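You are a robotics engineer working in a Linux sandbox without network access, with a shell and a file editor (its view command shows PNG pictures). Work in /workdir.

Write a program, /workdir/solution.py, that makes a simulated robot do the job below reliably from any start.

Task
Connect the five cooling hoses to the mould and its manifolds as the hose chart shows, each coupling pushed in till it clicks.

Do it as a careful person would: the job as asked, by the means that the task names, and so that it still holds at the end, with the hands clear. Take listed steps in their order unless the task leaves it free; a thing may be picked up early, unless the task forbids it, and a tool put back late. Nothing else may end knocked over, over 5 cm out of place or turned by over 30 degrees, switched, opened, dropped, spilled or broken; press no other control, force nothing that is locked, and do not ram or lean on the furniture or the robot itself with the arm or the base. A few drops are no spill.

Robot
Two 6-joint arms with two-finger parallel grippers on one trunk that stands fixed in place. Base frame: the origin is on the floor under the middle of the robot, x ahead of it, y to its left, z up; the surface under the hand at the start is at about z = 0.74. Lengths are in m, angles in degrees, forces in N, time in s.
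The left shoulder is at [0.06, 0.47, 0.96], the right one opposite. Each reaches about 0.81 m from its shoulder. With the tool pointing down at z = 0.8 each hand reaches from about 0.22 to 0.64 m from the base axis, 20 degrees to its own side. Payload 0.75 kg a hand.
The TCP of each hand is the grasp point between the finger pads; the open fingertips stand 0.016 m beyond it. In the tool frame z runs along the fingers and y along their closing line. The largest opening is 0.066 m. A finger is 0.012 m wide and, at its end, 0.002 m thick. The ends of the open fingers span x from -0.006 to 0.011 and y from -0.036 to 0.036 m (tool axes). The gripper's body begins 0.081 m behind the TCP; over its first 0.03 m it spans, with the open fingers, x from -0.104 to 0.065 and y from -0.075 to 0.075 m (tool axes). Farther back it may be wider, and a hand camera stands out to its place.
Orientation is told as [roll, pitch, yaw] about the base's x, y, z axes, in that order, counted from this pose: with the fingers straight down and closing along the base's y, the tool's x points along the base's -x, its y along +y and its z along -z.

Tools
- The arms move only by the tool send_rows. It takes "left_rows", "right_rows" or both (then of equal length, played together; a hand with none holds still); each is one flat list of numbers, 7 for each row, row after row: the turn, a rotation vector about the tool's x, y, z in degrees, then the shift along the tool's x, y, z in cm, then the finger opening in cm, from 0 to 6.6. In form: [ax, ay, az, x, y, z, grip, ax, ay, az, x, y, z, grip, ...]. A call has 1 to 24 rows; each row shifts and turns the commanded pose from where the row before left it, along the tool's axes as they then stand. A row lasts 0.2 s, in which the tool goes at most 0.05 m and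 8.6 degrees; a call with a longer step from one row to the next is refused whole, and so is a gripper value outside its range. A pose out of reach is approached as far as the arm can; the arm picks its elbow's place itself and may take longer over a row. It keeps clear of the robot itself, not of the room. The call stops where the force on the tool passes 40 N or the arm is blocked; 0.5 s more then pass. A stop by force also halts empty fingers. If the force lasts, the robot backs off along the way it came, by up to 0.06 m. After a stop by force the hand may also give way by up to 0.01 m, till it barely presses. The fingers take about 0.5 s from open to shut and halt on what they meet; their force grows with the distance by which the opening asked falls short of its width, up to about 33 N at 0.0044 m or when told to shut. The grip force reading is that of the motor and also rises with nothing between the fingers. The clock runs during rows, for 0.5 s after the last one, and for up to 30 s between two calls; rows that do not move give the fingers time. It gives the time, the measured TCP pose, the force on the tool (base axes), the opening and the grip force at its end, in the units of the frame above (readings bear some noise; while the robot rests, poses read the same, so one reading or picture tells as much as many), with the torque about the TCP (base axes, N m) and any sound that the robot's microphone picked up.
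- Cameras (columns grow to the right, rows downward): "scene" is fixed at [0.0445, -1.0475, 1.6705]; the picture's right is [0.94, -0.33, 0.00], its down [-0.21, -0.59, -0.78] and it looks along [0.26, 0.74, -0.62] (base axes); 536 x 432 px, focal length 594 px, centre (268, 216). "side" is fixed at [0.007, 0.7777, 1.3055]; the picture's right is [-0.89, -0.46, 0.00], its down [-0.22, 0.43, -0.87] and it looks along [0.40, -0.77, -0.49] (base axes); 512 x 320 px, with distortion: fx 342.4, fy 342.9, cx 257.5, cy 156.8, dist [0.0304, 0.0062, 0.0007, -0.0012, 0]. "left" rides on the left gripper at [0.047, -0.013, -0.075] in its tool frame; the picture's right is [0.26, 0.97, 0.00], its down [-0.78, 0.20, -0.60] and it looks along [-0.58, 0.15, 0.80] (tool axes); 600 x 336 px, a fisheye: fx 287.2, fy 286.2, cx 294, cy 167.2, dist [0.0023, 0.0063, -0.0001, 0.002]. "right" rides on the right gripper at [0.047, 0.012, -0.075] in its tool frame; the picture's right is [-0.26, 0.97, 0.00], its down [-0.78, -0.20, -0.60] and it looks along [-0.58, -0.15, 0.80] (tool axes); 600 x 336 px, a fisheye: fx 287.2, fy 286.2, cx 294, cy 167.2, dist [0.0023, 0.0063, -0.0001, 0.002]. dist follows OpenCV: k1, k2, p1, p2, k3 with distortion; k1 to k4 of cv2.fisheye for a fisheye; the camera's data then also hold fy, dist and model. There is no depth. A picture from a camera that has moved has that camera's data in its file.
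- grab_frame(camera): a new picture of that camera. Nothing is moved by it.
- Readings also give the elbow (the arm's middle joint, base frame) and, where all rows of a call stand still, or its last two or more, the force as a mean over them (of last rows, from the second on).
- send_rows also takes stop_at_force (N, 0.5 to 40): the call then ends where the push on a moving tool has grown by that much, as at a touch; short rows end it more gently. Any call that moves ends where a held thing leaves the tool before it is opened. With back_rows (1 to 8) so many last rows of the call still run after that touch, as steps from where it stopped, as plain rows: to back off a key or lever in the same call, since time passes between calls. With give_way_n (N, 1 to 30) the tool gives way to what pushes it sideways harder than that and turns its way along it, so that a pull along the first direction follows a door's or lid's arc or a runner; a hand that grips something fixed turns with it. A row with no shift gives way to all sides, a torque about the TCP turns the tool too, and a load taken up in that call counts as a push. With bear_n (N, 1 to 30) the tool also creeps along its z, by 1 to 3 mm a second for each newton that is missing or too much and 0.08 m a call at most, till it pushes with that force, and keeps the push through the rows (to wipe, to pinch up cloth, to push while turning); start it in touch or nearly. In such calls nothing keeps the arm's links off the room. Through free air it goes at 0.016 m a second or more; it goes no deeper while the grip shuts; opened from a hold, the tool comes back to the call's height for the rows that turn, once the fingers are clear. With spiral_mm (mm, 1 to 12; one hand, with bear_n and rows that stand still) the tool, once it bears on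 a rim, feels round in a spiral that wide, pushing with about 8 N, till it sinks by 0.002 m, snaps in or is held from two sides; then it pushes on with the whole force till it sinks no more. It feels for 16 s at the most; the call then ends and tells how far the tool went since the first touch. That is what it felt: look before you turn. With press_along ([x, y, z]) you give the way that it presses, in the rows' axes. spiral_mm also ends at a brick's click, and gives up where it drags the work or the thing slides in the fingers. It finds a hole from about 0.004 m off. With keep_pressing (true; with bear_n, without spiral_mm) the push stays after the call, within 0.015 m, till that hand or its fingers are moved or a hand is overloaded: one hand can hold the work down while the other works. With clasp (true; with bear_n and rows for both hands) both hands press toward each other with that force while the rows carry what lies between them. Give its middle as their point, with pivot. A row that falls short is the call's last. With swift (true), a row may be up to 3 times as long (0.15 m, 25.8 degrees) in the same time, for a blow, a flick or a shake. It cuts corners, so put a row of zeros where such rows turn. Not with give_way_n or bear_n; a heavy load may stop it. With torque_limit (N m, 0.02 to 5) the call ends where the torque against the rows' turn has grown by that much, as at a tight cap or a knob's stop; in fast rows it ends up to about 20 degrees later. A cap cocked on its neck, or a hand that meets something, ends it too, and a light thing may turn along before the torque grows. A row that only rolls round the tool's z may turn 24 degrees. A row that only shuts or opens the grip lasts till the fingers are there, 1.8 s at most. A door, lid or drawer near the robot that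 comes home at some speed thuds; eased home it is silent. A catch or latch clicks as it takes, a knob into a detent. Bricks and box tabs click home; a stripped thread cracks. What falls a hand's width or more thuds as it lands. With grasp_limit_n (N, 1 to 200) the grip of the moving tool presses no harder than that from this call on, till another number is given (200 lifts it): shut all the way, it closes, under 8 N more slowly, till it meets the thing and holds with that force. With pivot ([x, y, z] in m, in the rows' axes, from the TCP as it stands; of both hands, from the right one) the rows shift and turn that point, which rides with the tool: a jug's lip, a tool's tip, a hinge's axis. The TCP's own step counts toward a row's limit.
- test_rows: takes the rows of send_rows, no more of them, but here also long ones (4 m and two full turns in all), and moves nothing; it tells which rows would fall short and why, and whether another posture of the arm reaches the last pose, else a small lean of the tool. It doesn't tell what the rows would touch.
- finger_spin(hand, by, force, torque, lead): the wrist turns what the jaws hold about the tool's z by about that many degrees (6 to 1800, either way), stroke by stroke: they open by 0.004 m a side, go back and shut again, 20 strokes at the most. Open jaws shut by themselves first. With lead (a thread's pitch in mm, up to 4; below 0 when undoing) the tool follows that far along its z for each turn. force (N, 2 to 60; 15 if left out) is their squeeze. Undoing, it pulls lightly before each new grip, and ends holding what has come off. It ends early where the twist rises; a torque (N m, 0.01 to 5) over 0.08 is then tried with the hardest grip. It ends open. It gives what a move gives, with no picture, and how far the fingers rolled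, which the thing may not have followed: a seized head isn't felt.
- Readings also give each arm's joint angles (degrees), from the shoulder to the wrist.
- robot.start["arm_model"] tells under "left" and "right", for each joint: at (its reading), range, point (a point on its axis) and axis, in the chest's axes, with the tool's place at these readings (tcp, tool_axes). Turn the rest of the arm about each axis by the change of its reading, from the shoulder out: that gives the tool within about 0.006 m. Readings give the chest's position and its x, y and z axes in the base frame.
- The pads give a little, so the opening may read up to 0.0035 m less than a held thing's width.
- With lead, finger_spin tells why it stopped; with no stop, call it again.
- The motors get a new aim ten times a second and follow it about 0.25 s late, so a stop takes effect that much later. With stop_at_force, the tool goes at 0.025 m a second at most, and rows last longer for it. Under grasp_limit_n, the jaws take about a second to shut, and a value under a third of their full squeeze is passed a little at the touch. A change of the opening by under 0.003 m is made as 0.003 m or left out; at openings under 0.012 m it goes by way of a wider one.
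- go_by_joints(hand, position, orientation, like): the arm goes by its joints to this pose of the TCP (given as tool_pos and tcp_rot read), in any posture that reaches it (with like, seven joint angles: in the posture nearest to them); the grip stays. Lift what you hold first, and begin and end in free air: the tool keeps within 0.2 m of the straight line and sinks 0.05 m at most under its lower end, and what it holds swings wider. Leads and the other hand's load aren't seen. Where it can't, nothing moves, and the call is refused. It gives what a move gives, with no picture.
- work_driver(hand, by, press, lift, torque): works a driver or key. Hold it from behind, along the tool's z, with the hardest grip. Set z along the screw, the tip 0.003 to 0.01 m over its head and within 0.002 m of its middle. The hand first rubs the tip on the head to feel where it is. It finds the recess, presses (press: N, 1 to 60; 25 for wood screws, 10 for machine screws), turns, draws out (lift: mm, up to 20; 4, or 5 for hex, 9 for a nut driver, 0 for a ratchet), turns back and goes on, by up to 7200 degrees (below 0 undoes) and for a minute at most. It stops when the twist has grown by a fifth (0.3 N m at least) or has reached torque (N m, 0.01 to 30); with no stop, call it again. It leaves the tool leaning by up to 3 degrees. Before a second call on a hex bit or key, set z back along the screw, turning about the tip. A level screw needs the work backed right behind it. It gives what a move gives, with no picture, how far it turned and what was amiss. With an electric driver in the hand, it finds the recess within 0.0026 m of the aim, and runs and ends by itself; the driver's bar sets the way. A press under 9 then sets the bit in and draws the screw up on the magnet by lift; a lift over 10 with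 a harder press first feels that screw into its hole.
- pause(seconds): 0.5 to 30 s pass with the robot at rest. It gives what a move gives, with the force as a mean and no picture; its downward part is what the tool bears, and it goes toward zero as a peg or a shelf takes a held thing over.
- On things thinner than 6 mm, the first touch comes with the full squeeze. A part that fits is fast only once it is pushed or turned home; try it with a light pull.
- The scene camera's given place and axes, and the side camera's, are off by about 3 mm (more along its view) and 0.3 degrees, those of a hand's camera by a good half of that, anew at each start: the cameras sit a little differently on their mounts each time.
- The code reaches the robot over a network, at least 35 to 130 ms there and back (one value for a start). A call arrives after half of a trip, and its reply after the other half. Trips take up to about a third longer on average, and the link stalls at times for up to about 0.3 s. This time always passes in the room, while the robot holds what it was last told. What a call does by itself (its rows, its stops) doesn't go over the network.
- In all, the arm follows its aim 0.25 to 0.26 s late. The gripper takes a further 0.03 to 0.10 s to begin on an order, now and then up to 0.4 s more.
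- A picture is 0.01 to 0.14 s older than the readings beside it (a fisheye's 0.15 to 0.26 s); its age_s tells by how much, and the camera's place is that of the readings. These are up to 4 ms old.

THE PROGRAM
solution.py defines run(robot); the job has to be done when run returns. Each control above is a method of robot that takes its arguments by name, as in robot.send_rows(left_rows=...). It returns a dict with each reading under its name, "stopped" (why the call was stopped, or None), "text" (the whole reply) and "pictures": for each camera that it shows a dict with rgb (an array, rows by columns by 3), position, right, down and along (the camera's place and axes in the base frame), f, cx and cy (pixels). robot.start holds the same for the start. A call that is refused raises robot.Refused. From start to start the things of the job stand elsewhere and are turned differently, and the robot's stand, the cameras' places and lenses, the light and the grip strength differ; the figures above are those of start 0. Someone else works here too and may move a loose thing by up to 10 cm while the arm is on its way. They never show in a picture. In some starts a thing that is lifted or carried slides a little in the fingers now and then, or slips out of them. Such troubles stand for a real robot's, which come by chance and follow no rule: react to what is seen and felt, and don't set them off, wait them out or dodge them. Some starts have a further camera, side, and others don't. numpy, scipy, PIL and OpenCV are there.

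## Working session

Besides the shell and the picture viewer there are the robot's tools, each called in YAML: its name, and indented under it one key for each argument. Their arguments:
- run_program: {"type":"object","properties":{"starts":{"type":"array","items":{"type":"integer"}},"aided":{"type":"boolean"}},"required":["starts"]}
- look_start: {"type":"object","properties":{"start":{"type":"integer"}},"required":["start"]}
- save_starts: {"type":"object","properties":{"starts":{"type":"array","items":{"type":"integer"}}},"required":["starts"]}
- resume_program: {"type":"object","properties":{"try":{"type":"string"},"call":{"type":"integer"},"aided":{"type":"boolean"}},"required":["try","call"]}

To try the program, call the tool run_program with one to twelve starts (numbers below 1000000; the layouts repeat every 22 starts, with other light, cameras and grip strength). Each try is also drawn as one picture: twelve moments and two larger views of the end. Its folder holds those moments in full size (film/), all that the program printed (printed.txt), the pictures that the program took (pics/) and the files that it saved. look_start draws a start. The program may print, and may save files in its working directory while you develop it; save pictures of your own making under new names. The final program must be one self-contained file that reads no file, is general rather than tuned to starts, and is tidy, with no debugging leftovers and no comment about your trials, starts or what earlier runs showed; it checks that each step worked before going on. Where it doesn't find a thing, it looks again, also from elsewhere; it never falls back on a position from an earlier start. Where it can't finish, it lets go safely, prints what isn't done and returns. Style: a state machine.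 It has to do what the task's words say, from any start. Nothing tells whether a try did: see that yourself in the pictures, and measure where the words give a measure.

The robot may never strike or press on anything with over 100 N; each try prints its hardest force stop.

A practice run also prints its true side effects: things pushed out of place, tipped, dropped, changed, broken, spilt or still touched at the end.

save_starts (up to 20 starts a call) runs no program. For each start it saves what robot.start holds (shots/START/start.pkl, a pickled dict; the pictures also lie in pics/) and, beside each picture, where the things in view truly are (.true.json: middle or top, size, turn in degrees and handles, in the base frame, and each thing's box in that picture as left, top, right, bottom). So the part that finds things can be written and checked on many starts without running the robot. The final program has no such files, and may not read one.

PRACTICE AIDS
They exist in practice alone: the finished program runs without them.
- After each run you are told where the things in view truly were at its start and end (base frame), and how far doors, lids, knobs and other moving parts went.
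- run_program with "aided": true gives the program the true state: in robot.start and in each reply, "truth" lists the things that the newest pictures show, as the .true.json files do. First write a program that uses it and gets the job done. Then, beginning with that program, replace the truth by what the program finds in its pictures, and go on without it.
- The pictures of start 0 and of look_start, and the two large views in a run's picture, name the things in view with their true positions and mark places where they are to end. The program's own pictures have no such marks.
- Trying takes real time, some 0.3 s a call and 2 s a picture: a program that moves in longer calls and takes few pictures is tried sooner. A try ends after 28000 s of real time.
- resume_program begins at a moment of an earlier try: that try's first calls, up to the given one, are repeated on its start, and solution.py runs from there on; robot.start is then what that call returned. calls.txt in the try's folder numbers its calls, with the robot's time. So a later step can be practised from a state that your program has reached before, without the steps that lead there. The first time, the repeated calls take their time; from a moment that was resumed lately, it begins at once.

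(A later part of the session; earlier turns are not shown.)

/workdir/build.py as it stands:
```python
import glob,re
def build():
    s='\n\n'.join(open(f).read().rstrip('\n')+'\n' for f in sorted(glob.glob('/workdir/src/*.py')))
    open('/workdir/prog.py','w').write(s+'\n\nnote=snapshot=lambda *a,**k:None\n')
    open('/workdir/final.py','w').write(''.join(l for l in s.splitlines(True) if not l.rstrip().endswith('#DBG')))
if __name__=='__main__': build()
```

```bash
cd /workdir; cat src/i_job.py
```

```text
# ---------------------------------------------------------------- the job

TRAVEL_HEIGHT, CARRY_HEIGHT, AIM_ABOVE = 0.14, 0.082, 0.0005
CATCH_DEPTH, SNUG_DEPTH = 0.0116, 0.0134
STATIONS = np.arange(-0.525, 0.56, 0.105)
MOST_SETBACKS, MOST_MOVES = 14, 32


class Presser:
    """Pushes a held coupling into its port with a given force, and keeps it straight meanwhile.

    The arm is soft across its length and must not be led too far, so a hard push also leans away from the shoulder.
    The last of the push comes from bending the wrist, while the friction in the shoulder and the elbow bears the load.
    """

    LONGEST_LEAD = 0.070

    def __init__(self, hand, held, mouth, roll):
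        self.hand, self.held, self.mouth, self.roll = hand, held, mouth, roll
        self.first, self.strictness = hand.pose, 0.0
        self.play = np.clip(300 * (self.posture(mouth + 0.01 * X) - self.posture(mouth)), -1, 1) * hand.PLAY
        self.trim, self.lift, self.anchor, self.first_reading = np.zeros(6), 0.0, hand.q, len(hand.sounds)

    @property
    def clicked(self):
        return self.hand.heard("snap", self.first_reading) or self.hand.heard("click", self.first_reading)

    def tip(self):
        """Where the coupling's tip is, from the port's mouth."""
        return self.hand.pose(self.held.at(NOSE_TIP)) - self.mouth

    def posture(self, tip):
        """The joint angles that hold the tip at this place; from press to press the coupling is set straighter."""
        R = between(self.first, presenting(self.held, tip, self.roll), self.strictness).R
        q = self.hand.calibration.joints_for(Pose(R, tip - R @ self.held.at(NOSE_TIP)), self.hand.q)
        return self.hand.q if q is None else q

    def press(self, force, bend=0.0):
        hand = self.hand
        if not bend:
            self.anchor = self.posture(self.mouth + self.tip())
            self.trim = np.clip(self.trim + 0.4 * (self.anchor - hand.q), -0.02, 0.02)
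            self.strictness = min(1.0, self.strictness + 0.25)
        self.lift = np.clip(self.lift - 1500 * (self.tip()[2] - AIM_ABOVE), -6, 6)
        away = -Y if hand.side == "left" else Y
        for aside in np.arange(0, 0.8, 0.025):
            push = force * (X + aside * away - 0.12 * Z) + self.lift * (force > 0) * Z
            aim = self.anchor + self.trim + np.sign(force) * self.play + hand.lead_for(push, self.mouth)
            if np.linalg.norm(hand.chain.pose(aim + hand.SAG).p - hand.chain.pose(self.anchor).p) < self.LONGEST_LEAD:
                break
        aim[4] -= math.radians(bend)
        stopped = hand.command([(hand.q + hand.play + aim) / 2, aim])
        note("  press %.0f/%.1f" % (force + bend, force * aside), (hand.pose(self.held.at(NOSE_TIP)) - self.mouth) * 1e3, hand.force, hand.sounds[-1], stopped or "", "b%.1f" % bend, np.degrees(np.arcsin((hand.pose.R @ self.held.axis)[1:])))  #DBG
        return stopped

    def push_home(self):
        """Pushes harder and harder till the coupling clicks, jams or takes all the force there is; then on to its stop; then eases off."""
        force = bend = 0.0
        while not self.clicked:
            reading = np.linalg.norm(self.hand.force)
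            if force < 12 or force < 26 and reading < (25 if self.tip()[0] > 0.01 else 28):
                force += 4 if force < 16 and reading < 21 else 2
            elif bend < 2.3:
                bend += 0.4
            elif force < 26 and reading < 33:
                force += 1
            else:
                break
            if self.press(force, bend):
                force = 0
                break
            if np.linalg.norm(self.tip()[1:]) > 0.004 or force > 18 and self.tip()[0] < 0.006:
                break
        if force and self.clicked:
            force = np.clip(force, 17, 22)
            if not self.press(force) and np.linalg.norm(self.hand.force) < 28:
                self.press(force, 0.6)
        if force:
            self.press(force / 2)
        self.press(0)

    def stays_in(self, *pulls):
        """Pulls with these forces till the coupling gives way; tells whether it did not."""
        depth = self.tip()[0]
        for pull in pulls:
            if self.tip()[0] > 0.004:
                self.press(-pull)
        self.press(0)
        return self.tip()[0] > max(depth - 0.003, 0.004)


class Job:
    """The state machine: each state is a method that gives the next one."""

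    def __init__(self, robot):
        self.robot = robot
        self.hands = [Hand(robot, side) for side in SIDES]
        self.planner = Planner(self.hands)
        self.latched, self.tried, self.not_snug, self.pushed_again, self.hoses = set(), set(), set(), set(), []
        self.move = self.hand = self.spot = self.entry = self.target = self.held = self.taken = None
        self.setbacks = self.moves_made = self.pushes = 0

    def run(self):
        state = self.find_the_mould
        state = getattr(self, getattr(self, "resume_at", "find_the_mould"))  #DBG
        while state:
            note("--", state.__name__)  #DBG
            try:
                state = state()
            except (Trouble, self.robot.Refused, np.linalg.LinAlgError) as trouble:
                print("Setback:", trouble)
                self.setbacks += 1
                state = self.let_go if state in (self.recover, self.lay_down) else self.recover

    # Moving about and looking

    def station(self, hand, y, near=False):
        return Pose(tool_axes(0, 6, 0), [-0.15 if near else max(-0.3, hand.calibration.base(0.225 * X)[0]), y, 0.2])

    def travel(self, hand, target, grip=WIDE_OPEN):
        """Goes to the target over everything on the table, after the other hand has made room."""
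        self.make_room(hand, target.p[1])
        corners = [pose.shifted(max(0.0, TRAVEL_HEIGHT - pose.p[2]) * Z) for pose in (hand.pose, target)]
        hand.go(*corners, target, grip=grip, pace=0.045)

    def make_room(self, hand, y):
        other = self.hands[hand is self.hands[0]]
        outward = 1 if other.side == "left" else -1
        if (other.pose.p[1] - y) * outward < 0.34:
            other.go(other.pose.shifted(max(0.0, TRAVEL_HEIGHT - other.pose.p[2]) * Z), self.station(other, y + 0.4 * outward), pace=0.045)

    def look_from(self, places, pose_at):
        """Views from these places along the table, each taken by the nearer hand that reaches it."""
        middle, views = self.hands[0].calibration.base(np.array([0.3, 0, 1]))[1], []
        takers = {y: min((hand for hand in self.hands if hand.ease_of(pose_at(hand, y)) > 2),
                         key=lambda hand: (y > middle) != (hand.side == "left"), default=None) for y in places}
        for hand in sorted(self.hands, key=lambda hand: abs(hand.pose.p[1] - middle)):
            own = sorted(y for y in places if takers[y] is hand)
            nearer_end = own and abs(own[-1] - hand.pose.p[1]) < abs(own[0] - hand.pose.p[1])
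            for y in own[::-1] if nearer_end else own:
                self.travel(hand, pose_at(hand, y))
                views.append(hand.look())
        return views

    def near_station(self, hand, y):
        return self.station(hand, y, near=True)

    def read_table(self, views):
        """Finds the couplings and the hoses between them. Tells whether all were found beyond doubt."""
        plugged = [coupling_in(port, PORT_COLOUR[port]) for port in sorted(self.latched)]
        loose, hoses, sure = loose_couplings(views, plugged), [], True
        note("loose", " ".join("%s(%.0f,%.0f,%.0f|%.0f|%.2f)" % (c.colour[:3], *c.middle * 1e3, math.degrees(math.atan2(c.axis[1], c.axis[0])), c.score) for c in loose))  #DBG
        for colour, pairs in CHART.items():
            for port in itertools.chain(*pairs):
                depth = seated_depth(views, port) if port not in self.latched and port in self.tried else None
                if depth is not None:
                    plugged.append(coupling_in(port, colour, depth))
                    loose = [c for c in loose if np.linalg.norm(c.middle - plugged[-1].middle) > 0.012]
            ends = [c for c in plugged + loose if c.colour == colour][:2 * len(pairs) + 1]
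            found, margin = trace_hoses(views, ends, len(pairs))
            note("  ", colour, "%.1f" % margin, ["%.1f" % hose.score for hose in found])  #DBG
            hoses, sure = hoses + found, sure and len(found) == len(pairs) and margin > 5
        self.hoses = hoses
        snapshot(self, views, loose + plugged)  #DBG
        for end in loose:
            if end.middle[2] < 0.0125:
                end.middle[2], end.axis = LYING_HEIGHT, unit(end.axis * (1, 1, 0))
        return sure

    def sighted(self, expected):
        """The coupling as the working hand's camera now shows it."""
        view, lying, shifts = self.hand.look(), expected.middle[2] < 0.0125, np.arange(-0.006, 0.0061, 0.0015)
        near = [np.r_[x, y, 0, turn * np.cross(Z, expected.axis)] for x, y, turn in combinations_of(shifts, shifts, np.arange(-0.2, 0.21, 0.1))]
        spread = np.diag([0.003, 0.003, 0.0008 if lying else 0.002, 0.08, 0.08, 0.03 if lying else 0.06]) ** 2
        seen = max((guess.fitted([view], spread, (9, 6, 4, 3, 2)) for guess in (expected, likeliest(view, expected, np.array(near)))),
                   key=lambda fit: fit.agree)
        score = likeness(view, seen.middle[None], seen.axis[None])[0][COLOURS.index(seen.colour), 0]
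        note("  seen", (seen.middle - expected.middle) * 1e3, seen.agree, "%.2f %.2f" % (seen.share, score), view.agree)  #DBG
        if seen.agree < 12 or score < (0.55 if seen.agree < 20 else 0.45):
            raise Trouble("the coupling is no longer where it lay")
        if lying:
            seen.middle[2], seen.axis = LYING_HEIGHT, unit(seen.axis * (1, 1, 0))
        return seen

    def measure_held(self):
        """Finds the coupling between the fingers, where it may have slid."""
        view = view_of_the_grip(self.hand.look(), self.hand.calibration.mount)
        held, match, slid = found_in_grip(view, self.taken)
        note("  held", held.middle * 1e3, held.axis, "%.1f" % match, "SLID" * int(slid))  #DBG
        if match < 7 or not self.hand.holds_coupling():
            raise Trouble("the coupling does not show between the fingers")
        self.held, self.taken = held, held if slid else self.taken

    def tip_offset(self):
        return self.hand.pose(self.held.at(NOSE_TIP)) - port_mouth(self.move.port)

    def before_port(self, gap):
        return presenting(self.held, port_mouth(self.move.port) + AIM_ABOVE * Z - gap * X, self.move.roll)

    def way_over_to(self, goal):
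        """Poses that take the held coupling up, clear of the mould and over to the goal."""
        def above(pose, gap):
            nose = pose(self.held.at(NOSE_TIP))
            return pose.shifted(max(0.0, CARRY_HEIGHT - nose[2]) * Z + min(0.0, -gap - nose[0]) * X * (abs(nose[1]) < 0.32))

        start = self.hand.pose
        lifted = above(start, 0.03)
        back = start.shifted((lifted.p - start.p) * X)
        clear = lifted.shifted(min(0.0, -0.04 - lifted(self.held.at(NOSE_TIP))[0]) * X)
        return back, lifted, clear, above(goal, 0.04), goal

    # States

    def find_the_mould(self):
        for hand in self.hands:
            view = View(self.robot.start["pictures"][hand.side], hand.side, hand.opening)
            mount = camera_mount([view], hand.reported.inverse() @ view.reported)
            hand.calibration = Calibration(hand.chain, find_mould(view)[0], mount, 0.015)
            hand.calibration.moved_to(hand.q)
            hand.calibration.locate(view, hand.q)
            hand.white = mat_colour(view)
        for hand in self.hands:
            outward, sightings = 1 if hand.side == "left" else -1, 0
            for y, yaw in ((0.2, 15), (0.42, 40), (0.3, 25), (0.1, 10), (0.15, 30)):
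                if sightings < 2:
                    self.travel(hand, Pose(tool_axes(0, -5, -yaw * outward), [-0.18, y * outward, 0.15]))
                    sightings += hand.look().located
            note(hand.side, sightings)  #DBG
            if not sightings:
                print("The mould was not found.")
                return self.finish
        return self.survey

    def survey(self):
        """Looks over the part of the table where work is left; where something is missing, looks again from nearer."""
        if len(self.latched) == len(PORT_Y) or any(hand.heard("pop") for hand in self.hands):
            return self.inspect
        places = [PORT_Y[port] for port in PORT_Y if port not in self.latched]
        places += [y for hose in self.hoses if {end.port for end in hose.ends} - self.latched for y in hose.path[:, 1]]
        wanted = (STATIONS > min(places) - 0.1) & (STATIONS < max(places) + 0.1) | (len(self.hoses) < 5)
        far_off = {round(end.middle[1], 1) for hose in self.hoses for end in hose.ends if end.port is None and end.middle[0] > -0.025}
        views = self.look_from(STATIONS[wanted], self.station) + self.look_from(far_off, self.near_station)
        if not self.read_table(views):
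            views += self.look_from(STATIONS[~wanted], self.station) + self.look_from(STATIONS[:-1] + 0.05, self.near_station)
            self.read_table(views)
        return self.choose

    def choose(self):
        if self.setbacks >= MOST_SETBACKS or self.moves_made >= MOST_MOVES:
            return self.finish
        self.moves_made += 1
        seated = [(hose, end) for hose in self.hoses for end in hose.ends if end.port and end.port not in self.latched]
        moves = [move for hose, end in seated for move in self.planner.ways(hose, end, [end.port], things_round(self.hoses, end)).values()
                 if move.roll is not None]
        for move in moves or self.planner.moves(self.hoses, self.latched | {end.port for _, end in seated}):
            self.spot = self.planner.spot_for(move, self.hoses) if move.roll is None else None
            if self.spot or move.roll is not None:
                self.move, self.hand = move, move.hand
                note("move", move.hand.side, move.end.colour, move.end.middle * 1e3, move.port, vars(move.grip), "roll", move.roll, "cost %.2f" % move.cost, self.spot and self.spot.middle * 1e3)  #DBG
                return self.approach
        self.move = None
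        raise Trouble("no coupling is seen that can be taken")

    def approach(self):
        """Brings the open fingers over the coupling. Where hoses hang near it, the fingers go down shut and then part them."""
        hand, grip, coupling = self.hand, self.move.grip, self.move.end
        self.make_room(hand, PORT_Y[self.move.port])
        self.entry = self.planner.way_in(self.move, self.hoses)
        if self.entry is None:
            self.travel(hand, grip.pose(coupling).shifted(0.06 * Z), grip.opening)
            self.target = self.sighted(coupling)
            hand.go(grip.pose(self.target).shifted(0.024 * Z), pace=0.02)
            return self.pick
        over, self.target = grip.pose(coupling).shifted(0.02 * Z), coupling
        self.travel(hand, over.shifted(self.entry + 0.045 * Z), 0)
        hand.go(over.shifted(self.entry), over, pace=0.01)
        note("  entry", self.entry * 1e3, (hand.pose(PINCH) - over(PINCH)) * 1e3, hand.force)  #DBG
        hand.settle(PINCH, over(PINCH))
        hand.set_grip(grip.opening)
        note("  opened", (hand.pose(PINCH) - over(PINCH)) * 1e3, hand.force)  #DBG
        hand.settle(PINCH, over(PINCH))
        note("  settled", (hand.pose(PINCH) - over(PINCH)) * 1e3, hand.force)  #DBG
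        return self.pick

    def pick(self):
        """Lowers the fingers round the coupling and shuts them; from under a hose it is drawn out the way the fingers came."""
        hand, grip, coupling = self.hand, self.move.grip, self.sighted(self.target)
        goal = grip.pose(coupling)
        for height in (0.012, 0.004, 0.0):
            borne = hand.force[2]
            stopped = hand.creep(hand.pose(PINCH), goal(PINCH) + height * Z, -Z)
            note("  down", (hand.pose(PINCH) - goal(PINCH)) * 1e3, hand.force)  #DBG
            if stopped or (hand.pose(PINCH) - goal(PINCH))[2] > 0.017:
                break
            if height < 0.01 and hand.force[2] > max(borne + 6, 10):
                hand.go(hand.pose.shifted(0.0005 * Z))
                break
        short = (hand.pose(PINCH) - goal(PINCH))[2]
        if short > 0.009:
            raise Trouble("something keeps the fingers from the coupling")
        if hand.set_grip(0):
            hand.set_grip(0)
        note("  shut", hand.opening, (hand.pose(PINCH) - goal(PINCH)) * 1e3)  #DBG
        if not hand.holds_coupling():
            raise Trouble("the fingers did not close on one coupling")
        held = coupling.moved(hand.pose.inverse())
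        self.held = self.taken = Coupling(held.colour, held.middle * (1, 0, 1), held.axis * (1, 0, 1))
        self.pushes = 0
        if self.entry is not None:
            hand.go(hand.pose.shifted(0.008 * Z), hand.pose.shifted(self.entry + 0.012 * Z), pace=0.012)
        if short > 0.0045 and not self.move.end.port:
            self.spot = self.planner.spot_for(self.move, self.hoses)
        note("  taken", self.held.middle * 1e3, self.held.axis)  #DBG
        return self.push if self.move.end.port else self.lay_down if self.spot else self.carry

    def carry(self):
        self.hand.go(*self.way_over_to(self.before_port(0.038)), pace=0.025)
        return self.aim

    def aim(self):
        """Brings the coupling's tip into the port's mouth. Friction and the hose's pull hold the hand off its aim; that is made up for."""
        hand, mouth, allowance = self.hand, port_mouth(self.move.port) + AIM_ABOVE * Z, np.zeros(3)

        def miss():
            return (self.tip_offset() - AIM_ABOVE * Z) * (0, 1, 1)

        def creep_to(gap):
            if hand.creep(hand.pose(self.held.at(NOSE_TIP)), mouth - gap * X, X):
                raise Trouble("the coupling met something before its port")
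            note("  tip", self.tip_offset() * 1e3)  #DBG

        self.measure_held()
        for tolerance in np.linspace(0.0015, 0.0027, 6):
            if hand.ease_of(self.before_port(-HOME_DEPTH)) < 2:
                raise Trouble("the coupling has turned too far in the fingers")
            hand.go(*(self.before_port(gap).shifted(allowance) for gap in (0.035, 0.022)), pace=0.012)
            note("  tip", self.tip_offset() * 1e3, hand.pose.R @ self.held.axis)  #DBG
            if np.linalg.norm(miss()) < 0.006:
                for gap in (0.015, 0.01, 0.006, 0.0035):
                    creep_to(gap)
                    if gap in (0.015, 0.006):
                        self.measure_held()
                if np.linalg.norm(miss()) < tolerance:
                    creep_to(0.001)
                    creep_to(-0.001)
                    return self.push
            allowance = np.clip(allowance - 0.8 * miss(), -0.02, 0.02)
        raise Trouble("the coupling cannot be brought before its port")

    def push(self):
        """Pushes the coupling in till it clicks and tries it with a light pull. With no click, it is drawn out for a new try."""
        hand, port, seated = self.hand, self.move.port, self.move.end.port and not self.pushes
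        presser = Presser(hand, self.held, port_mouth(port), self.move.roll)
        self.tried.add(port)
        self.pushes += 1
        if not seated:
            hand.play = presser.play
        presser.push_home()
        if not hand.holds_coupling():
            raise Trouble("the coupling slipped from the fingers")
        if presser.clicked or seated and port in self.not_snug:
            if presser.stays_in(6):
                self.latched.add(port)
                self.pushed_again |= {port} if seated else set()
                return self.let_go
        elif presser.stays_in(6, 10, 14, 18, 22):
            self.held = None
            raise Trouble("the coupling sticks in its port, but no click was heard")
        hand.go(hand.pose.shifted(-0.025 * X), pace=0.01)
        if self.pushes == 3:
            raise Trouble("the coupling did not click")
        self.taken = self.held
        return self.aim

    def lay_down(self):
        goal = presenting(self.held, self.spot.at(NOSE_TIP) + 0.002 * Z, self.move.grip.roll, self.spot.axis)
        self.hand.go(*self.way_over_to(goal)[:-1], goal.shifted(0.03 * Z), pace=0.025)
        self.measure_held()
        goal = presenting(self.held, self.spot.at(NOSE_TIP) + 0.002 * Z, self.move.grip.roll, self.spot.axis)
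        self.hand.go(goal, pace=0.01)
        return self.let_go

    def let_go(self):
        self.held = None
        for hand in self.hands:
            if hand.pose.p[2] < 0.1 or hand.grip == 0:
                hand.set_grip(0.028)
                try:
                    hand.go(hand.pose.shifted(0.05 * Z - 0.01 * X), pace=0.02)
                except Trouble as trouble:
                    print("Setback:", trouble)
        return self.survey if self.setbacks < MOST_SETBACKS else self.finish

    def recover(self):
        """Notes what went wrong, so that the next try differs, and finds a place for a coupling that is still held."""
        if self.move:
            self.planner.setbacks.append((self.move.end.middle, self.hand.side, self.move.grip.lean))
        if self.held and self.hand.holds_coupling():
            self.spot = self.planner.spot_for(self.move, self.hoses)
            if self.spot:
                return self.lay_down
        return self.let_go

    def inspect(self):
        """Looks at the latched couplings from close by to see that they are still home; at a doubtful one from two more sides."""
        def close_by(hand, y):
            return Pose(tool_axes(0, -5, 0), [-0.12, y, 0.13])

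        def doubtful():
            depths = {port: seated_depth(views, port) or 0.0 for port in sorted(self.latched)}
            return {port: depth for port, depth in depths.items() if depth < (CATCH_DEPTH if port in self.pushed_again else SNUG_DEPTH)}

        places = [y for y in (-0.2385, -0.09, 0.0, 0.09, 0.2385) if any(abs(PORT_Y[port] - y) < 0.03 for port in self.latched)]
        views = self.look_from(places, close_by)
        views += self.look_from({PORT_Y[port] + aside for port in doubtful() for aside in (-0.02, 0.02)}, close_by)
        short = doubtful()
        self.latched -= set(short)
        self.not_snug = {port for port, depth in short.items() if depth >= CATCH_DEPTH}
        for hand in self.hands:
            hand.sounds.clear()
        return self.finish if len(self.latched) == len(PORT_Y) else self.survey

    def finish(self):
        for hand, y in zip(self.hands, (0.3, -0.3)):
            try:
                self.travel(hand, self.station(hand, y))
            except (Trouble, self.robot.Refused) as trouble:
                print("Setback:", trouble)
        missing = [port for port in PORT_Y if port not in self.latched]
        print("Not connected: ports " + ", ".join(missing) if missing else "All five hoses are connected.")


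def run(robot):
    Job(robot).run()
```

```bash
cd /workdir; cat src/a_geometry.py src/e_coupling.py src/f_hose.py
```

```text
import copy
import itertools
import math

import cv2
import numpy as np
from scipy import ndimage
from scipy.spatial.transform import Rotation

# ---------------------------------------------------------------- geometry

X, Y, Z = np.eye(3)
SIDES = ("left", "right")


def unit(v):
    v = np.asarray(v, float)
    return v / (np.linalg.norm(v, axis=-1, keepdims=True) + 1e-12)


def combinations_of(*ranges):
    """All combinations of the ranges' values, one to a row."""
    return np.array(list(itertools.product(*ranges)), float)


def rotation(vector):
    return cv2.Rodrigues(np.asarray(vector, float))[0]


def rotation_vector(matrix):
    return cv2.Rodrigues(np.ascontiguousarray(matrix))[0].ravel() if np.trace(matrix) < 2.999 else \
        np.array([matrix[2, 1] - matrix[1, 2], matrix[0, 2] - matrix[2, 0], matrix[1, 0] - matrix[0, 1]]) / 2


def orthonormal(matrix):
    u, _, v = np.linalg.svd(matrix)
    return u @ v


class Pose:
    """A rigid transform: rotation R and position p."""

    def __init__(self, R, p):
        self.R, self.p = R, np.asarray(p, float)

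    def __matmul__(self, other):
        return Pose(self.R @ other.R, self.R @ other.p + self.p)

    def __call__(self, points):
        return np.asarray(points) @ self.R.T + self.p

    def inverse(self):
        return Pose(self.R.T, -self.R.T @ self.p)

    def plus(self, twist):
        """Shifted by twist[:3] and turned about its own origin by twist[3:], both in the outer axes."""
        return Pose(rotation(twist[3:]) @ self.R, self.p + twist[:3])

    def minus(self, other):
        return np.r_[self.p - other.p, rotation_vector(self.R @ other.R.T)]

    def shifted(self, shift):
        return Pose(self.R, self.p + shift)


def tool_axes(roll, pitch, yaw):
    """The tool's axes for the robot's roll, pitch and yaw in degrees."""
    roll, pitch, yaw = np.radians([roll, pitch, yaw])
    return rotation(yaw * Z) @ rotation(pitch * Y) @ rotation(roll * X) @ np.diag([-1.0, 1.0, -1.0])
# ---------------------------------------------------------------- couplings
# Places along a coupling's axis count from its middle toward its nose.

TAIL, SLEEVE_END, COLLAR_START, COLLAR_END, NOSE_TIP = -0.026, -0.0158, 0.0043, 0.012, 0.0269
SLEEVE_RADIUS, COLLAR_RADIUS, NOSE_RADIUS, FERRULE_RADIUS, HOSE_RADIUS = 0.0077, 0.0078, 0.00416, 0.0055, 0.0042
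NOSE_ROUNDING, LYING_HEIGHT, HOME_DEPTH = 0.0035, 0.008, 0.015
COLOURS = ("blue", "black", "red")
COLOUR_STEP = {"blue": (BLUE, -1), "black": (LIGHT, 1), "red": (RED, -1)}
SIGHT = 0.45
LOOSE = np.diag([0.004, 0.004, 0.003, 0.12, 0.12, 0.08]) ** 2
HELD = np.diag([0.002, 0.0003, 0.002, 0.04, 0.015, 0.04]) ** 2


class Coupling:
    """A coupling's colour, middle and axis."""

    def __init__(self, colour, middle, axis, port=None):
        self.colour, self.middle, self.axis, self.port = colour, np.asarray(middle, float), unit(axis), port

    def at(self, place):
        return self.middle + np.multiply.outer(place, self.axis)

    def moved(self, pose):
        return Coupling(self.colour, pose(self.middle), pose.R @ self.axis)

    def plus(self, twist):
        return Coupling(self.colour, self.middle + twist[:3], self.axis + twist[3:])

    def outline(self, eye):
        """Edge points as seen from the eye: points, tangents, outward directions, and the colour step at each."""
        step, brass = COLOUR_STEP[self.colour], (YELLOW, -1)
        close = np.linalg.norm(eye - self.middle) < 0.125
        steel = (LIGHT, 1) if close else step
        sight = eye - self.middle
        lengthwise = sight @ self.axis
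        front = sight - lengthwise * self.axis
        distance, front = np.linalg.norm(front), unit(front)
        flank = np.cross(self.axis, front)
        rows = []

        def sides(places, radius, kind):
            sine = min(radius / distance, 0.9)
            for place, sign in itertools.product(places, (1, -1)):
                outward = sine * front + sign * math.sqrt(1 - sine ** 2) * flank
                rows.append((*self.at(place) + radius * outward, *self.axis, *outward, *kind))

        def ring(place, radius, angles, way, kind):
            for angle in np.radians(angles):
                radial, tangent = math.cos(angle) * front + math.sin(angle) * flank, math.cos(angle) * flank - math.sin(angle) * front
                rows.append((*self.at(place) + radius * radial, *tangent, *way * self.axis, *kind))

        sides(np.linspace(-0.014, 0.003, 7), SLEEVE_RADIUS, step)
        sides((0.0065, 0.0085, 0.0105), COLLAR_RADIUS, brass)
        shaded = COLLAR_END + 0.0064 * max(0, (COLLAR_END - lengthwise) / distance)
        sides([place for place in (0.015, 0.017, 0.019, 0.021, 0.0225) if place > shaded], NOSE_RADIUS, brass)
        ring(COLLAR_START, SLEEVE_RADIUS, range(-60, 61, 15), 1, step if self.colour == "red" else (YELLOW, 1))
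        if lengthwise < SLEEVE_END:
            ring(SLEEVE_END, FERRULE_RADIUS, range(-60, 61, 15 if close else 20), 1, (steel[0], -steel[1]))
            ring(COLLAR_END, COLLAR_RADIUS, (-70, -55, 55, 70), 1, brass)
        else:
            ring(SLEEVE_END, SLEEVE_RADIUS, range(-60, 61, 20), -1, step)
        ring(TAIL, HOSE_RADIUS if lengthwise < TAIL else FERRULE_RADIUS, range(-45, 46, 15 if close else 30), 1, steel)
        centre = self.at(NOSE_TIP - NOSE_ROUNDING)
        toward = unit(eye - centre)
        ahead = unit(self.axis - (self.axis @ toward) * toward)
        for angle in np.radians(range(-60, 61, 20)):
            outward = math.cos(angle) * ahead + math.sin(angle) * flank
            rim = (NOSE_RADIUS - NOSE_ROUNDING) * unit(outward - (outward @ self.axis) * self.axis)
            rows.append((*centre + rim + NOSE_ROUNDING * outward, *np.cross(toward, outward), *outward, *brass))
        rows = np.array(rows)
        return rows[:, :3], rows[:, 3:6], rows[:, 6:9], rows[:, 9].astype(int), rows[:, 10]

    def fitted(self, views, spread, reaches=(6, 4, 3, 2, 2)):
        """The coupling drawn onto its edges in the views, with the count and share of the edges that agree."""
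        prior, twist = np.linalg.inv(spread), np.zeros(6)
        for reach in reaches:
            now, slopes, misses, tried = self.plus(twist), [np.zeros((0, 6))], [np.zeros(0)], 0
            for view in views:
                points, tangents, outward, channel, sign = now.outline(view.pose.p)
                pixels, normals = view.normals(points, tangents, outward)
                use = view.shows(pixels)
                found, spots = view.edges(pixels, normals, channel, sign, reach, least=2.5)
                found &= use
                tried += use.sum()
                slope = view.slopes(points, normals)
                turning = np.cross(np.cross(points - now.middle, slope), now.axis)
                slopes.append(np.c_[slope, turning][found])
                misses.append(((pixels - spots) * normals).sum(1)[found])
            slope, miss, change = np.concatenate(slopes), np.concatenate(misses), np.zeros(6)
            for _ in range(4):
                left = miss + slope @ change
                weight = 1 / (1 + (left / (0.3 * reach)) ** 2) ** 2 / (0.3 * reach) ** 2
                information = slope.T @ (slope * weight[:, None]) + prior
                change -= np.linalg.solve(information, slope.T @ (weight * left) + prior @ (twist + change))
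            twist = twist + change
        result = self.plus(twist)
        result.agree = int((np.abs(miss + slope @ change) < 0.8).sum())
        result.share, result.spread = result.agree / max(tried, 1), np.linalg.inv(information)
        return result


def found_in_grip(view, expected):
    """The coupling between the fingers, how well its edges match, and whether it has slid; that takes a clearly better match."""
    fields, across = view.gradients(1.0, 2), np.cross(expected.axis, Y)
    shifts = combinations_of(np.arange(-0.014, 0.0141, 0.0007), np.arange(-0.005, 0.0051, 0.0007)) @ np.array([expected.axis, across])

    def match(coupling, shifts=np.zeros((1, 3))):
        points, tangents, outward, channel, sign = coupling.outline(view.pose.p)
        normals = view.normals(points, tangents, outward)[1] * sign[:, None]
        u, v = np.moveaxis(view.project(points + shifts[:, None]), -1, 0)
        scores = sum(ndimage.map_coordinates(fields[..., k], [np.broadcast_to(channel, u.shape), v, u], order=1) @ normals[:, k] for k in (0, 1))
        return coupling.plus(np.r_[shifts[scores.argmax()], 0, 0, 0]), scores.max()

    rough = sorted((match(expected.plus(np.r_[0, 0, 0, tilt * across]), shifts) for tilt in np.arange(-0.6, 0.61, 0.04)), key=lambda m: -m[1])
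    slid = max((match(guess.fitted([view], HELD / 4, (3, 2, 2))) for guess, _ in rough[:4]), key=lambda m: m[1])
    unmoved = match(expected.fitted([view], HELD))
    return (*slid, True) if slid[1] > max(1.12 * unmoved[1] + 0.5, 13.5) else (*unmoved, False)


def likeness(view, middles, axes):
    """How much the picture looks like a coupling of each colour at each of many poses (0 to 1), and the share in sight."""
    sight = view.pose.p - middles
    front = unit(sight - (sight * axes).sum(1)[:, None] * axes)
    flank = np.cross(axes, front)

    def patch(places, radius, across):
        points = np.array([middles + place * axes + aside * flank + math.sqrt(max(radius ** 2 - aside ** 2, 0)) * front
                           for place in places for aside in across])
        pixels = view.project(points)
        shown = view.shows(pixels, 1)
        return lambda layer, unseen: np.where(shown, view.sample(layer, pixels), unseen).mean(0), shown.mean(0)

    collar, collar_shown = patch((0.0068, 0.0102), SLEEVE_RADIUS, (-0.0058, 0, 0.0058))
    nose, nose_shown = patch((0.016, 0.020, 0.0235), NOSE_RADIUS, (-0.002, 0.002))
    around, _ = patch((0.023, 0.028), 0, (-0.0075, 0.0075))
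    ahead, _ = patch((0.034,), 0, (0,))
    sleeve, sleeve_shown = patch((-0.0135, -0.008, -0.003, 0.002), SLEEVE_RADIUS, (-0.0055, 0, 0.0055))
    ferrule, _ = patch((-0.0215,), FERRULE_RADIUS, (-0.002, 0.002))
    beside, _ = patch((-0.010, 0.0), 0, (-0.0112, 0.0112))
    brass, blue, red = (view.shades[name] for name in ("brass", "blue", "red"))
    coloured = np.maximum(np.maximum(blue, red), brass)
    shared = 0.3 * collar(brass, 0.6) + 0.15 * nose(brass, 0.6) - 0.2 * around(brass, 0.1) - 0.05 * ahead(brass, 0.1) + \
        0.1 * (1 - ferrule(coloured, 0.3))
    lit = collar(view.smooth[..., 0], MAT_LEVEL) + 10
    black = np.clip((0.62 - sleeve(view.channels[LIGHT], 0.3 * MAT_LEVEL) / lit) / 0.25, 0, 1) * (1 - sleeve(coloured, 0.3))
    scores = [shared + 0.45 * sleeve(blue, 0.6) - 0.1 * beside(blue, 0.1), shared + 0.42 * black,
              shared + 0.45 * sleeve(red, 0.6) - 0.1 * beside(red, 0.1)]
    return np.array(scores), (collar_shown + nose_shown + 2 * sleeve_shown) / 4


def joint_likeness(views, middles, axes):
    """The likeness for each colour over all views that show the poses, the nearer counting more; and how many show them."""
    total, weights, count = 0.5 * 0.1, 0.1, 0.0
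    for view in views:
        distance = np.linalg.norm(middles.mean(0) - view.pose.p)
        if distance < SIGHT and view.shows(view.project(middles)).any() and not behind_mould(view.pose.p, middles.mean(0)):
            scores, shown = likeness(view, middles, axes)
            weight = (shown * 0.3 / max(distance, 0.2)) ** 2
            total, weights, count = total + weight * scores, weights + weight, count + shown
    return total / weights * np.ones((3, len(middles))), count * np.ones(len(middles))


def brass_spots(view):
    """Pixels in the middle of the patches of brass that are big enough for a coupling's collar and nose."""
    brass = cv2.morphologyEx(((view.shades["brass"] > 0.5) & ~view.hidden).astype(np.uint8), cv2.MORPH_OPEN, disc(1))
    count, labels, stats, centres = cv2.connectedComponentsWithStats(brass)
    for label in range(1, count):
        distance = np.linalg.norm(view.on_level(centres[label], LYING_HEIGHT) - view.pose.p)
        area = stats[label, cv2.CC_STAT_AREA] * (distance / view.focal[0]) ** 2
        if distance < SIGHT and area > 45e-6:
            pixels = np.argwhere(labels == label)[:, ::-1].astype(np.float32)
            cv2.setRNGSeed(0)
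            parts = int(min(area / 330e-6 + 1, 4))
            for spot in cv2.kmeans(pixels, parts, None, (cv2.TERM_CRITERIA_MAX_ITER, 10, 0), 2, cv2.KMEANS_PP_CENTERS)[2]:
                yield distance, view, spot


def coupling_round(views, point, tilts):
    """The coupling that best explains brass at this point, or None."""
    yaw, tilt, place, aside = (g.ravel() for g in np.meshgrid(
        np.radians(np.arange(0, 360, 9)), np.radians(tilts), np.arange(0.006, 0.021, 0.0028), (-0.002, 0, 0.002)))
    axes = np.stack([np.cos(yaw) * np.cos(tilt), np.sin(yaw) * np.cos(tilt), np.sin(tilt)], 1)
    middles = point - place[:, None] * axes - aside[:, None] * unit(np.cross(Z, axes))
    scores, _ = joint_likeness(views, middles, axes)
    colour, best = np.unravel_index(scores.argmax(), scores.shape)
    if scores[colour, best] < 0.52:
        return None
    near = [view for view in views if np.linalg.norm(point - view.pose.p) < SIGHT and not behind_mould(view.pose.p, point)]
    fit = Coupling(COLOURS[colour], middles[best], axes[best]).fitted(near, LOOSE, (3.5, 3, 3, 2, 2))
    scores, count = joint_likeness(views, fit.middle[None], fit.axis[None])
    fit.colour, fit.score, fit.seen = COLOURS[scores.argmax()], float(scores.max()), float(count[0])
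    return fit if fit.score > 0.6 and fit.agree >= 14 and fit.seen > 0.6 else None


def raised_brass(views, view, spot):
    """The point on the spot's ray at which the other views agree best that there is brass, or None."""
    points = np.array([view.on_level(spot, height) for height in np.arange(0.012, 0.08, 0.002)])
    votes, voters = np.zeros(len(points)), np.full(len(points), 0.3)
    for other in views:
        if other is not view and np.linalg.norm(points[0] - other.pose.p) < SIGHT:
            pixels = other.project(points)
            shown = other.shows(pixels)
            votes, voters = votes + shown * other.sample(other.shades["brass"], pixels), voters + shown
    agreement = ndimage.gaussian_filter1d(votes / voters, 1.5)
    return points[agreement.argmax()] if agreement.max() > 0.4 else None


def coupling_in(port, colour, depth=HOME_DEPTH):
    return Coupling(colour, port_mouth(port) + (depth - NOSE_TIP) * X, X, port)


def seated_depth(views, port):
    """How deep a coupling of the port's colour sits in it, going by where its sleeve meets its collar; None if none shows there."""
    outside, depths = coupling_in(port, PORT_COLOUR[port], 0.0), np.arange(0.001, 0.0171, 0.00025)
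    shifts, angles = depths[:, None] * X, np.radians(np.arange(-45, 46, 15))[:, None]
    scores = joint_likeness(views, outside.middle + shifts, np.tile(X, (len(depths), 1)))[0][COLOURS.index(outside.colour)]
    steps = scores.copy()
    for view in views:
        sight = view.pose.p - outside.middle
        if np.linalg.norm(sight) < SIGHT:
            front = unit(sight * (0, 1, 1))
            ring = outside.at(COLLAR_START) + SLEEVE_RADIUS * (np.cos(angles) * front + np.sin(angles) * np.cross(X, front))
            layer = -view.channels[RED] if outside.colour == "red" else view.channels[YELLOW]
            sleeve, collar = (view.project(ring + shifts[:, None] + step * X) for step in (-0.001, 0.001))
            steps += (view.sample(layer, collar) - view.sample(layer, sleeve)) @ (view.shows(sleeve) & view.shows(collar)).all(0)
    note("  seat", port, "%.2f %.1f %.0f" % (scores.max(), 1e3 * depths[steps.argmax()], steps.max()))  #DBG
    return depths[steps.argmax()] if scores.max() > 0.56 else None


def likeliest(view, coupling, twists):
    """The coupling changed by that one of the twists with which it best matches the view."""
    scores = likeness(view, coupling.middle + twists[:, :3], unit(coupling.axis + twists[:, 3:]))[0]
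    return coupling.plus(twists[scores[COLOURS.index(coupling.colour)].argmax()])


def loose_couplings(views, plugged=()):
    """The couplings that the views show, but for the plugged ones; the surest first."""
    ports = np.array([port_mouth(port) + depth * X for port in PORT_Y for depth in (0, 0.005)])
    known, found = np.concatenate([ports, *(c.at(np.array([0.008, 0.016])) for c in plugged)]), []
    for _, view, spot in sorted(itertools.chain(*map(brass_spots, views)), key=lambda entry: entry[0]):
        ray, lying = view.rays(spot), view.on_level(spot, LYING_HEIGHT)
        sure = [c.at(np.array([0.008, 0.014, 0.02])) for c in found if c.score > 0.75]
        if np.linalg.norm(np.cross(np.concatenate([known, *sure]) - view.pose.p, ray), axis=1).min() < 0.0075:
            continue
        options = [] if behind_mould(view.pose.p, lying) else [coupling_round(views, lying, (0,))]
        if not any(c and c.score > 0.78 for c in options):
            raised = raised_brass(views, view, spot)
            if raised is not None and not behind_mould(view.pose.p, raised):
                options.append(coupling_round(views, raised, (-30, -15, 0, 15, 30)))
        found += sorted(filter(None, options), key=lambda c: -c.score)[:1]
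    kept = list(plugged)
    for coupling in sorted(found, key=lambda c: -c.score - 0.02 * min(c.seen, 3)):
        if all(np.linalg.norm(coupling.at(0.008) - other.at(0.008)) > 0.011 for other in kept):
            kept.append(coupling)
    return kept[len(plugged):]
# ---------------------------------------------------------------- hoses

HOSE_LENGTH = 0.371
TRACE_STEP = HOSE_LENGTH / 36


def hose_maps(view):
    """For each colour, how much each pixel looks like the middle of such a hose; one that hides it counts half."""
    if not hasattr(view, "hoses"):
        light = view.channels[LIGHT]
        ground = cv2.morphologyEx(light, cv2.MORPH_CLOSE, disc(11)) + 5
        blue, red, brass = (view.shades[name] for name in ("blue", "red", "brass"))
        black = np.clip((0.68 - light / ground) / 0.2, 0, 1) * (1 - np.maximum(np.maximum(blue, red), brass))
        cover = 0.5 * np.max([blue, black, red, brass], 0)
        view.hoses = {colour: cv2.GaussianBlur(np.maximum(own, cover), (0, 0), 2.2)
                      for colour, own in zip(COLOURS, (blue, black, red))}
    return view.hoses


def hose_evidence(views, colour, points):
    total, weights = 0.15 * 0.5, 0.15
    for view in views:
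        distance = np.linalg.norm(points - view.pose.p, axis=1)
        if distance.min() < SIGHT:
            pixels = view.project(points)
            weight = view.shows(pixels) * (distance < SIGHT) * (0.3 / np.maximum(distance, 0.2)) ** 2
            total, weights = total + weight * view.sample(hose_maps(view)[colour], pixels), weights + weight
    return total / weights * np.ones(len(points))


def half_hoses(views, coupling, width=400):
    """A beam search from the coupling's tail to the middle of its hose. Gives the best paths and their scores."""
    turns, lifts = (np.radians(g.ravel()) for g in np.meshgrid((-20, -13, -8, -4, 0, 4, 8, 13, 20), (-7, 0, 7)))
    paths, scores, bends = coupling.at(TAIL)[None, None], np.zeros(1), np.zeros(1)
    headings = np.array([[math.atan2(-coupling.axis[1], -coupling.axis[0]), math.asin(-coupling.axis[2])]])
    for _ in range(round(HOSE_LENGTH / 2 / TRACE_STEP)):
        parent, choice = np.divmod(np.arange(len(paths) * len(turns)), len(turns))
        yaw, slope = headings[parent, 0] + turns[choice], headings[parent, 1] + lifts[choice]
        ends = paths[parent, -1]
        slope = np.clip(slope, np.arcsin(np.clip((HOSE_RADIUS - ends[:, 2]) / TRACE_STEP, -0.8, 0.8)), 0.9)
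        ends = ends + TRACE_STEP * np.stack([np.cos(yaw) * np.cos(slope), np.sin(yaw) * np.cos(slope), np.sin(slope)], 1)
        cost = 1.5 * turns[choice] ** 2 + 3 * (turns[choice] - bends[parent]) ** 2 + 4 * (slope - headings[parent, 1]) ** 2 + ends[:, 2]
        new = scores[parent] + hose_evidence(views, coupling.colour, ends) - cost
        order = np.argsort(-new)
        cells = np.floor(np.c_[ends / (0.003, 0.003, 0.005), yaw / 0.12, slope / 0.2][order]) @ (1e3 ** np.arange(5))
        keep = order[np.sort(np.unique(cells, return_index=True)[1])[:width]]
        paths = np.concatenate([paths[parent[keep]], ends[keep, None]], 1)
        scores, bends, headings = new[keep], turns[choice[keep]], np.c_[yaw, slope][keep]
    return paths, scores


class Hose:
    """Two couplings and the best path between their tails."""

    def __init__(self, ends, halves):
        (first, first_scores), (second, second_scores) = halves
        out, back = unit(first[:, -1] - first[:, -2])[:, None], unit(second[:, -1] - second[:, -2])[None]
        gap = second[None, :, -1] - first[:, None, -1]
        along = (gap * unit(out - back)).sum(-1)
        mismatch = (along / 0.012) ** 2 + ((gap ** 2).sum(-1) - along ** 2) / 0.005 ** 2 + ((out + back) ** 2).sum(-1) / 0.35 ** 2
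        scores = first_scores[:, None] + second_scores[None] - np.minimum(mismatch, 12 + np.sqrt(mismatch) / 5)
        a, b = np.unravel_index(scores.argmax(), scores.shape)
        self.ends, self.colour, self.score = ends, ends[0].colour, scores[a, b]
        self.path = np.concatenate([first[a], second[b, -2::-1]])

    def path_from(self, end):
        return self.path if end is self.ends[0] else self.path[::-1]

    def turning(self, end):
        """How far the hose turns to the left on its way from this end; a U turns left from its left end."""
        steps = np.diff(self.path_from(end), axis=0)
        headings = np.unwrap(np.arctan2(steps[:, 1], steps[:, 0]))
        return headings[-1] - headings[0]

    def mate_of(self, end):
        return self.ends[end is self.ends[0]]


def may_join(a, b, couplings):
    """Whether a hose between these two couplings would not go against the chart."""
    ports = [coupling.port for coupling in couplings]
    return all(one.port is None or PARTNER[one.port] == other.port or other.port is None and PARTNER[one.port] not in ports
               for one, other in ((a, b), (b, a)))


def trace_hoses(views, couplings, count):
    """The hoses between couplings of one colour, of which there are so many; and by how much they beat the next best choice."""
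    halves = [half_hoses(views, coupling) for coupling in couplings]
    hoses = [Hose((a, b), (first, second)) for (a, first), (b, second) in itertools.combinations(zip(couplings, halves), 2)
             if may_join(a, b, couplings)]
    if len(couplings) < 2 * count:
        hoses, count = [hose for hose in hoses if hose.score > 19 or all(end.port for end in hose.ends)], 1
    ranked = [(-1e3, ())]
    for chosen in itertools.combinations(hoses, count):
        ends = {end for hose in chosen for end in hose.ends}
        if len(ends) == 2 * count:
            shared = sum((np.linalg.norm(a.path[:, None] - b.path, axis=-1).min(1) < 0.006).sum() for a, b in itertools.combinations(chosen, 2))
            ranked.append((sum(hose.score for hose in chosen) + sum(50 if end.port else 20 * end.score for end in ends) - 0.3 * shared, chosen))
    ranked.sort(key=lambda entry: -entry[0])
    return list(ranked[0][1]), ranked[0][0] - ranked[:2][-1][0]
```

```bash
cd /workdir; cat nt.sh pv.py sv2.py sv.py lg.py; ls runs | tail -30
```

```text
awk -F'[][]' -v a=$2 -v b=$3 '$2>=a && $2<=b' /workdir/runs/$1/notes.txt | cut -c1-${W:-170} | grep -v "   \(blue\|black\|red\) \|-- \(choose\|carry\)"; echo
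# pv.py RUN call call ... : pictures at or after these calls
import sys,pickle,numpy as np,cv2,glob,os
run=sys.argv[1]; L=pickle.load(open(f'runs/{run}/log.pkl','rb'))
base=min(int(os.path.basename(f)[:-4]) for f in glob.glob(f'runs/{run}/states/*.pkl'))
T=[]
for c in map(int,sys.argv[2:]):
    while L[c-base][0]!='grab_frame': c+=1
    im=list(L[c-base][2]['pictures'].values())[0]['rgb'].copy(); im=np.clip(im*(150/np.percentile(im,75)),0,255).astype(np.uint8); cv2.putText(im,str(c),(5,15),0,0.6,(0,255,0)); T.append(im)
while len(T)%2: T.append(0*T[0])
cv2.imwrite('tmp/a.png',np.vstack([np.hstack(T[k:k+2]) for k in range(0,len(T),2)])[...,::-1])
# sv2.py RUN:call ... : survey mosaic just before the call, and the last two pick views + first held view
import sys,glob,cv2,pickle,os,re,numpy as np
rows=[]
for item in sys.argv[1:]:
    run,c=item.split(':'); c=int(c); run=sorted(glob.glob('runs/'+run))[-1]
    calls=[int(l[1:l.index(']')]) for l in open(run+'/notes.txt') if '] loose' in l]
    n=max(i for i,k in enumerate(calls) if k<=c)+1
    im=cv2.imread(run+'/survey%02d.png'%n); 
    L=pickle.load(open(run+'/log.pkl','rb')); base=min(int(os.path.basename(f)[:-4]) for f in glob.glob(run+'/states/*.pkl'))
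    T=[]; k=c
    while len(T)<3:
        k+=1
        if L[k-base][0]=='grab_frame':
            p=list(L[k-base][2]['pictures'].values())[0]['rgb'][:260,170:430,::-1]; p=np.clip(p*(150/np.percentile(p,80)),0,255).astype(np.uint8); cv2.putText(p,str(k),(5,15),0,0.5,(0,255,0)); T.append(p)
    im=cv2.resize(im,(round(im.shape[1]*260/im.shape[0]),260),interpolation=cv2.INTER_AREA); cv2.putText(im,item,(5,250),0,0.5,(0,255,255))
    rows.append(np.hstack([im]+T))
cv2.imwrite('tmp/a.png',np.vstack(rows))
import sys,glob,cv2
from util import *
fs=sorted(glob.glob(f'runs/{sys.argv[1]}/survey*.png'))
if len(sys.argv)>2: fs=[f for f in fs if str(int(f[-6:-4])) in sys.argv[2:]]
save('a',grid([cv2.imread(f)[...,::-1] for f in fs],2))
# lg.py RUN a b : raw log
import sys,pickle,numpy as np,glob,os
np.set_printoptions(precision=1,suppress=True,linewidth=220)
run=sys.argv[1]; L=pickle.load(open(f'runs/{run}/log.pkl','rb'))
base=min(int(os.path.basename(f)[:-4]) for f in glob.glob(f'runs/{run}/states/*.pkl'))
for c in range(int(sys.argv[2]),int(sys.argv[3])+1):
    n,k,r=L[c-base][:3]
    if n!='send_rows': print(c,n); continue
    s='left' if 'left_rows' in k else 'right'; rows=np.array(k[s+'_rows']).reshape(-1,7)
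    print(c,s[0],len(rows),rows[:,:6].sum(0),'p',1e3*np.array(r[s+'_tool_pos']),np.array(r[s+'_tcp_rot']),'q',np.array(r[s+'_joint angles']),'F',np.array(r[s+'_ft_force']),r[s+'_opening'],(r['stopped'] or '')[:40])
    if '-t' in sys.argv: print('   ',[l for l in r['text'].split('\n') if ':' not in l[:25]])
019_start63
020_start44
020_start45
020_start46
020_start49
020_start53
020_start54
020_start55
020_start57
020_start64
020_start65
020_start72
020_start84
021_start100
021_start111
022_start45
023_start45
024_start45
025_start67
025_start68
025_start71
025_start75
025_start77
025_start78
025_start79
025_start80
025_start81
025_start85
025_start89
025_start94
```

```bash
cd /workdir; python3 build.py; cat > rs.sh <<'E'
cat > /workdir/solution.py <<EOF
import sys; sys.path.insert(0,'/workdir'); import harness
def run(robot): harness.run(robot,resume=('$1',$2))
EOF
E
chmod +x rs.sh; ./rs.sh 025_start68 772; ./nt.sh 025_start68 760 800
```

```text
[772] loose bla(-109,-38,8|-19|0.74)
[772] plan 2.95 bla(-109,-38)>5
[772] move left black [-109.4  -38.1    8. ] 5 {'lean': 25, 'roll': 0, 'place': -0.006, 'opening': 0.034} roll 0 cost 2.87 None
[772] -- pick
[774]   seen [ 0.8 -0.1  0.1] 32 0.58 0.54 92
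[774] PRINT Setback: the coupling is no longer where it lay
[774] -- recover
[774] -- let_go
[776] -- survey
[783] loose 
```

resume_program:
  try: "025_start68"
  call: 772

```text
start 68: the program ran to its end; ended at 1691 s after 393 calls; force stops 1, the hardest at 40 N; side effects: none; picture: runs/026_start68/film.png
truly, at the start (base frame, m): blue hose middle [0.396, 0.465, 0.745]; blue coupling middle [0.471, 0.567, 0.748], turned -65.0 degrees; blue coupling middle [0.521, 0.457, 0.748], turned -63.0 degrees; blue hose middle [0.316, 0.356, 0.745]; blue coupling middle [0.427, 0.305, 0.748], turned -141.0 degrees; blue coupling middle [0.363, 0.251, 0.748], turned -126.0 degrees; black hose middle [0.258, 0.143, 0.745]; black coupling middle [0.379, 0.182, 0.748], turned -97.0 degrees; black coupling middle [0.359, 0.083, 0.748], turned -91.0 degrees; red hose middle [0.293, -0.005, 0.745]; red coupling middle [0.421, -0.016, 0.748], turned -122.0 degrees; red coupling middle [0.352, -0.114, 0.748], turned -123.0 degrees; red hose middle [0.293, -0.29, 0.745]; red coupling middle [0.353, -0.179, 0.748], turned -57.0 degrees; red coupling middle [0.419, -0.28, 0.748], turned -57.0 degrees
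truly, at the end (base frame, m): blue hose middle [0.354, 0.288, 0.775]; blue coupling middle [0.463, 0.362, 0.79], turned -91.0 degrees; blue coupling middle [0.463, 0.213, 0.79], turned -90.0 degrees; blue hose middle [0.359, 0.218, 0.774]; blue coupling middle [0.463, 0.315, 0.79], turned -90.0 degrees; blue coupling middle [0.463, 0.123, 0.79], turned -90.0 degrees; black hose middle [0.355, 0.101, 0.771]; black coupling middle [0.463, 0.168, 0.79], turned -90.0 degrees; black coupling middle [0.463, 0.033, 0.79], turned -91.0 degrees; red hose middle [0.359, -0.023, 0.769]; red coupling middle [0.463, 0.077, 0.79], turned -88.0 degrees; red coupling middle [0.463, -0.115, 0.79], turned -91.0 degrees; red hose middle [0.355, -0.088, 0.772]; red coupling middle [0.463, -0.013, 0.79], turned -88.0 degrees; red coupling middle [0.463, -0.162, 0.79], turned -90.0 degrees
[780] Setback: something keeps the fingers from the coupling
[836] Setback: something keeps the fingers from the coupling
[892] Setback: the coupling is no longer where it lay
[913] Setback: something keeps the fingers from the coupling
[933] Setback: something keeps the fingers from the coupling
[949] Setback: something keeps the fingers from the coupling
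[970] Setback: something keeps the fingers from the coupling
[987] Setback: something keeps the fingers from the coupling
[1004] Setback: something keeps the fingers from the coupling
[1025] Setback: something keeps the fingers from the coupling
[1046] Setback: something keeps the fingers from the coupling
[1165] All five hoses are connected.
real 352 s
```

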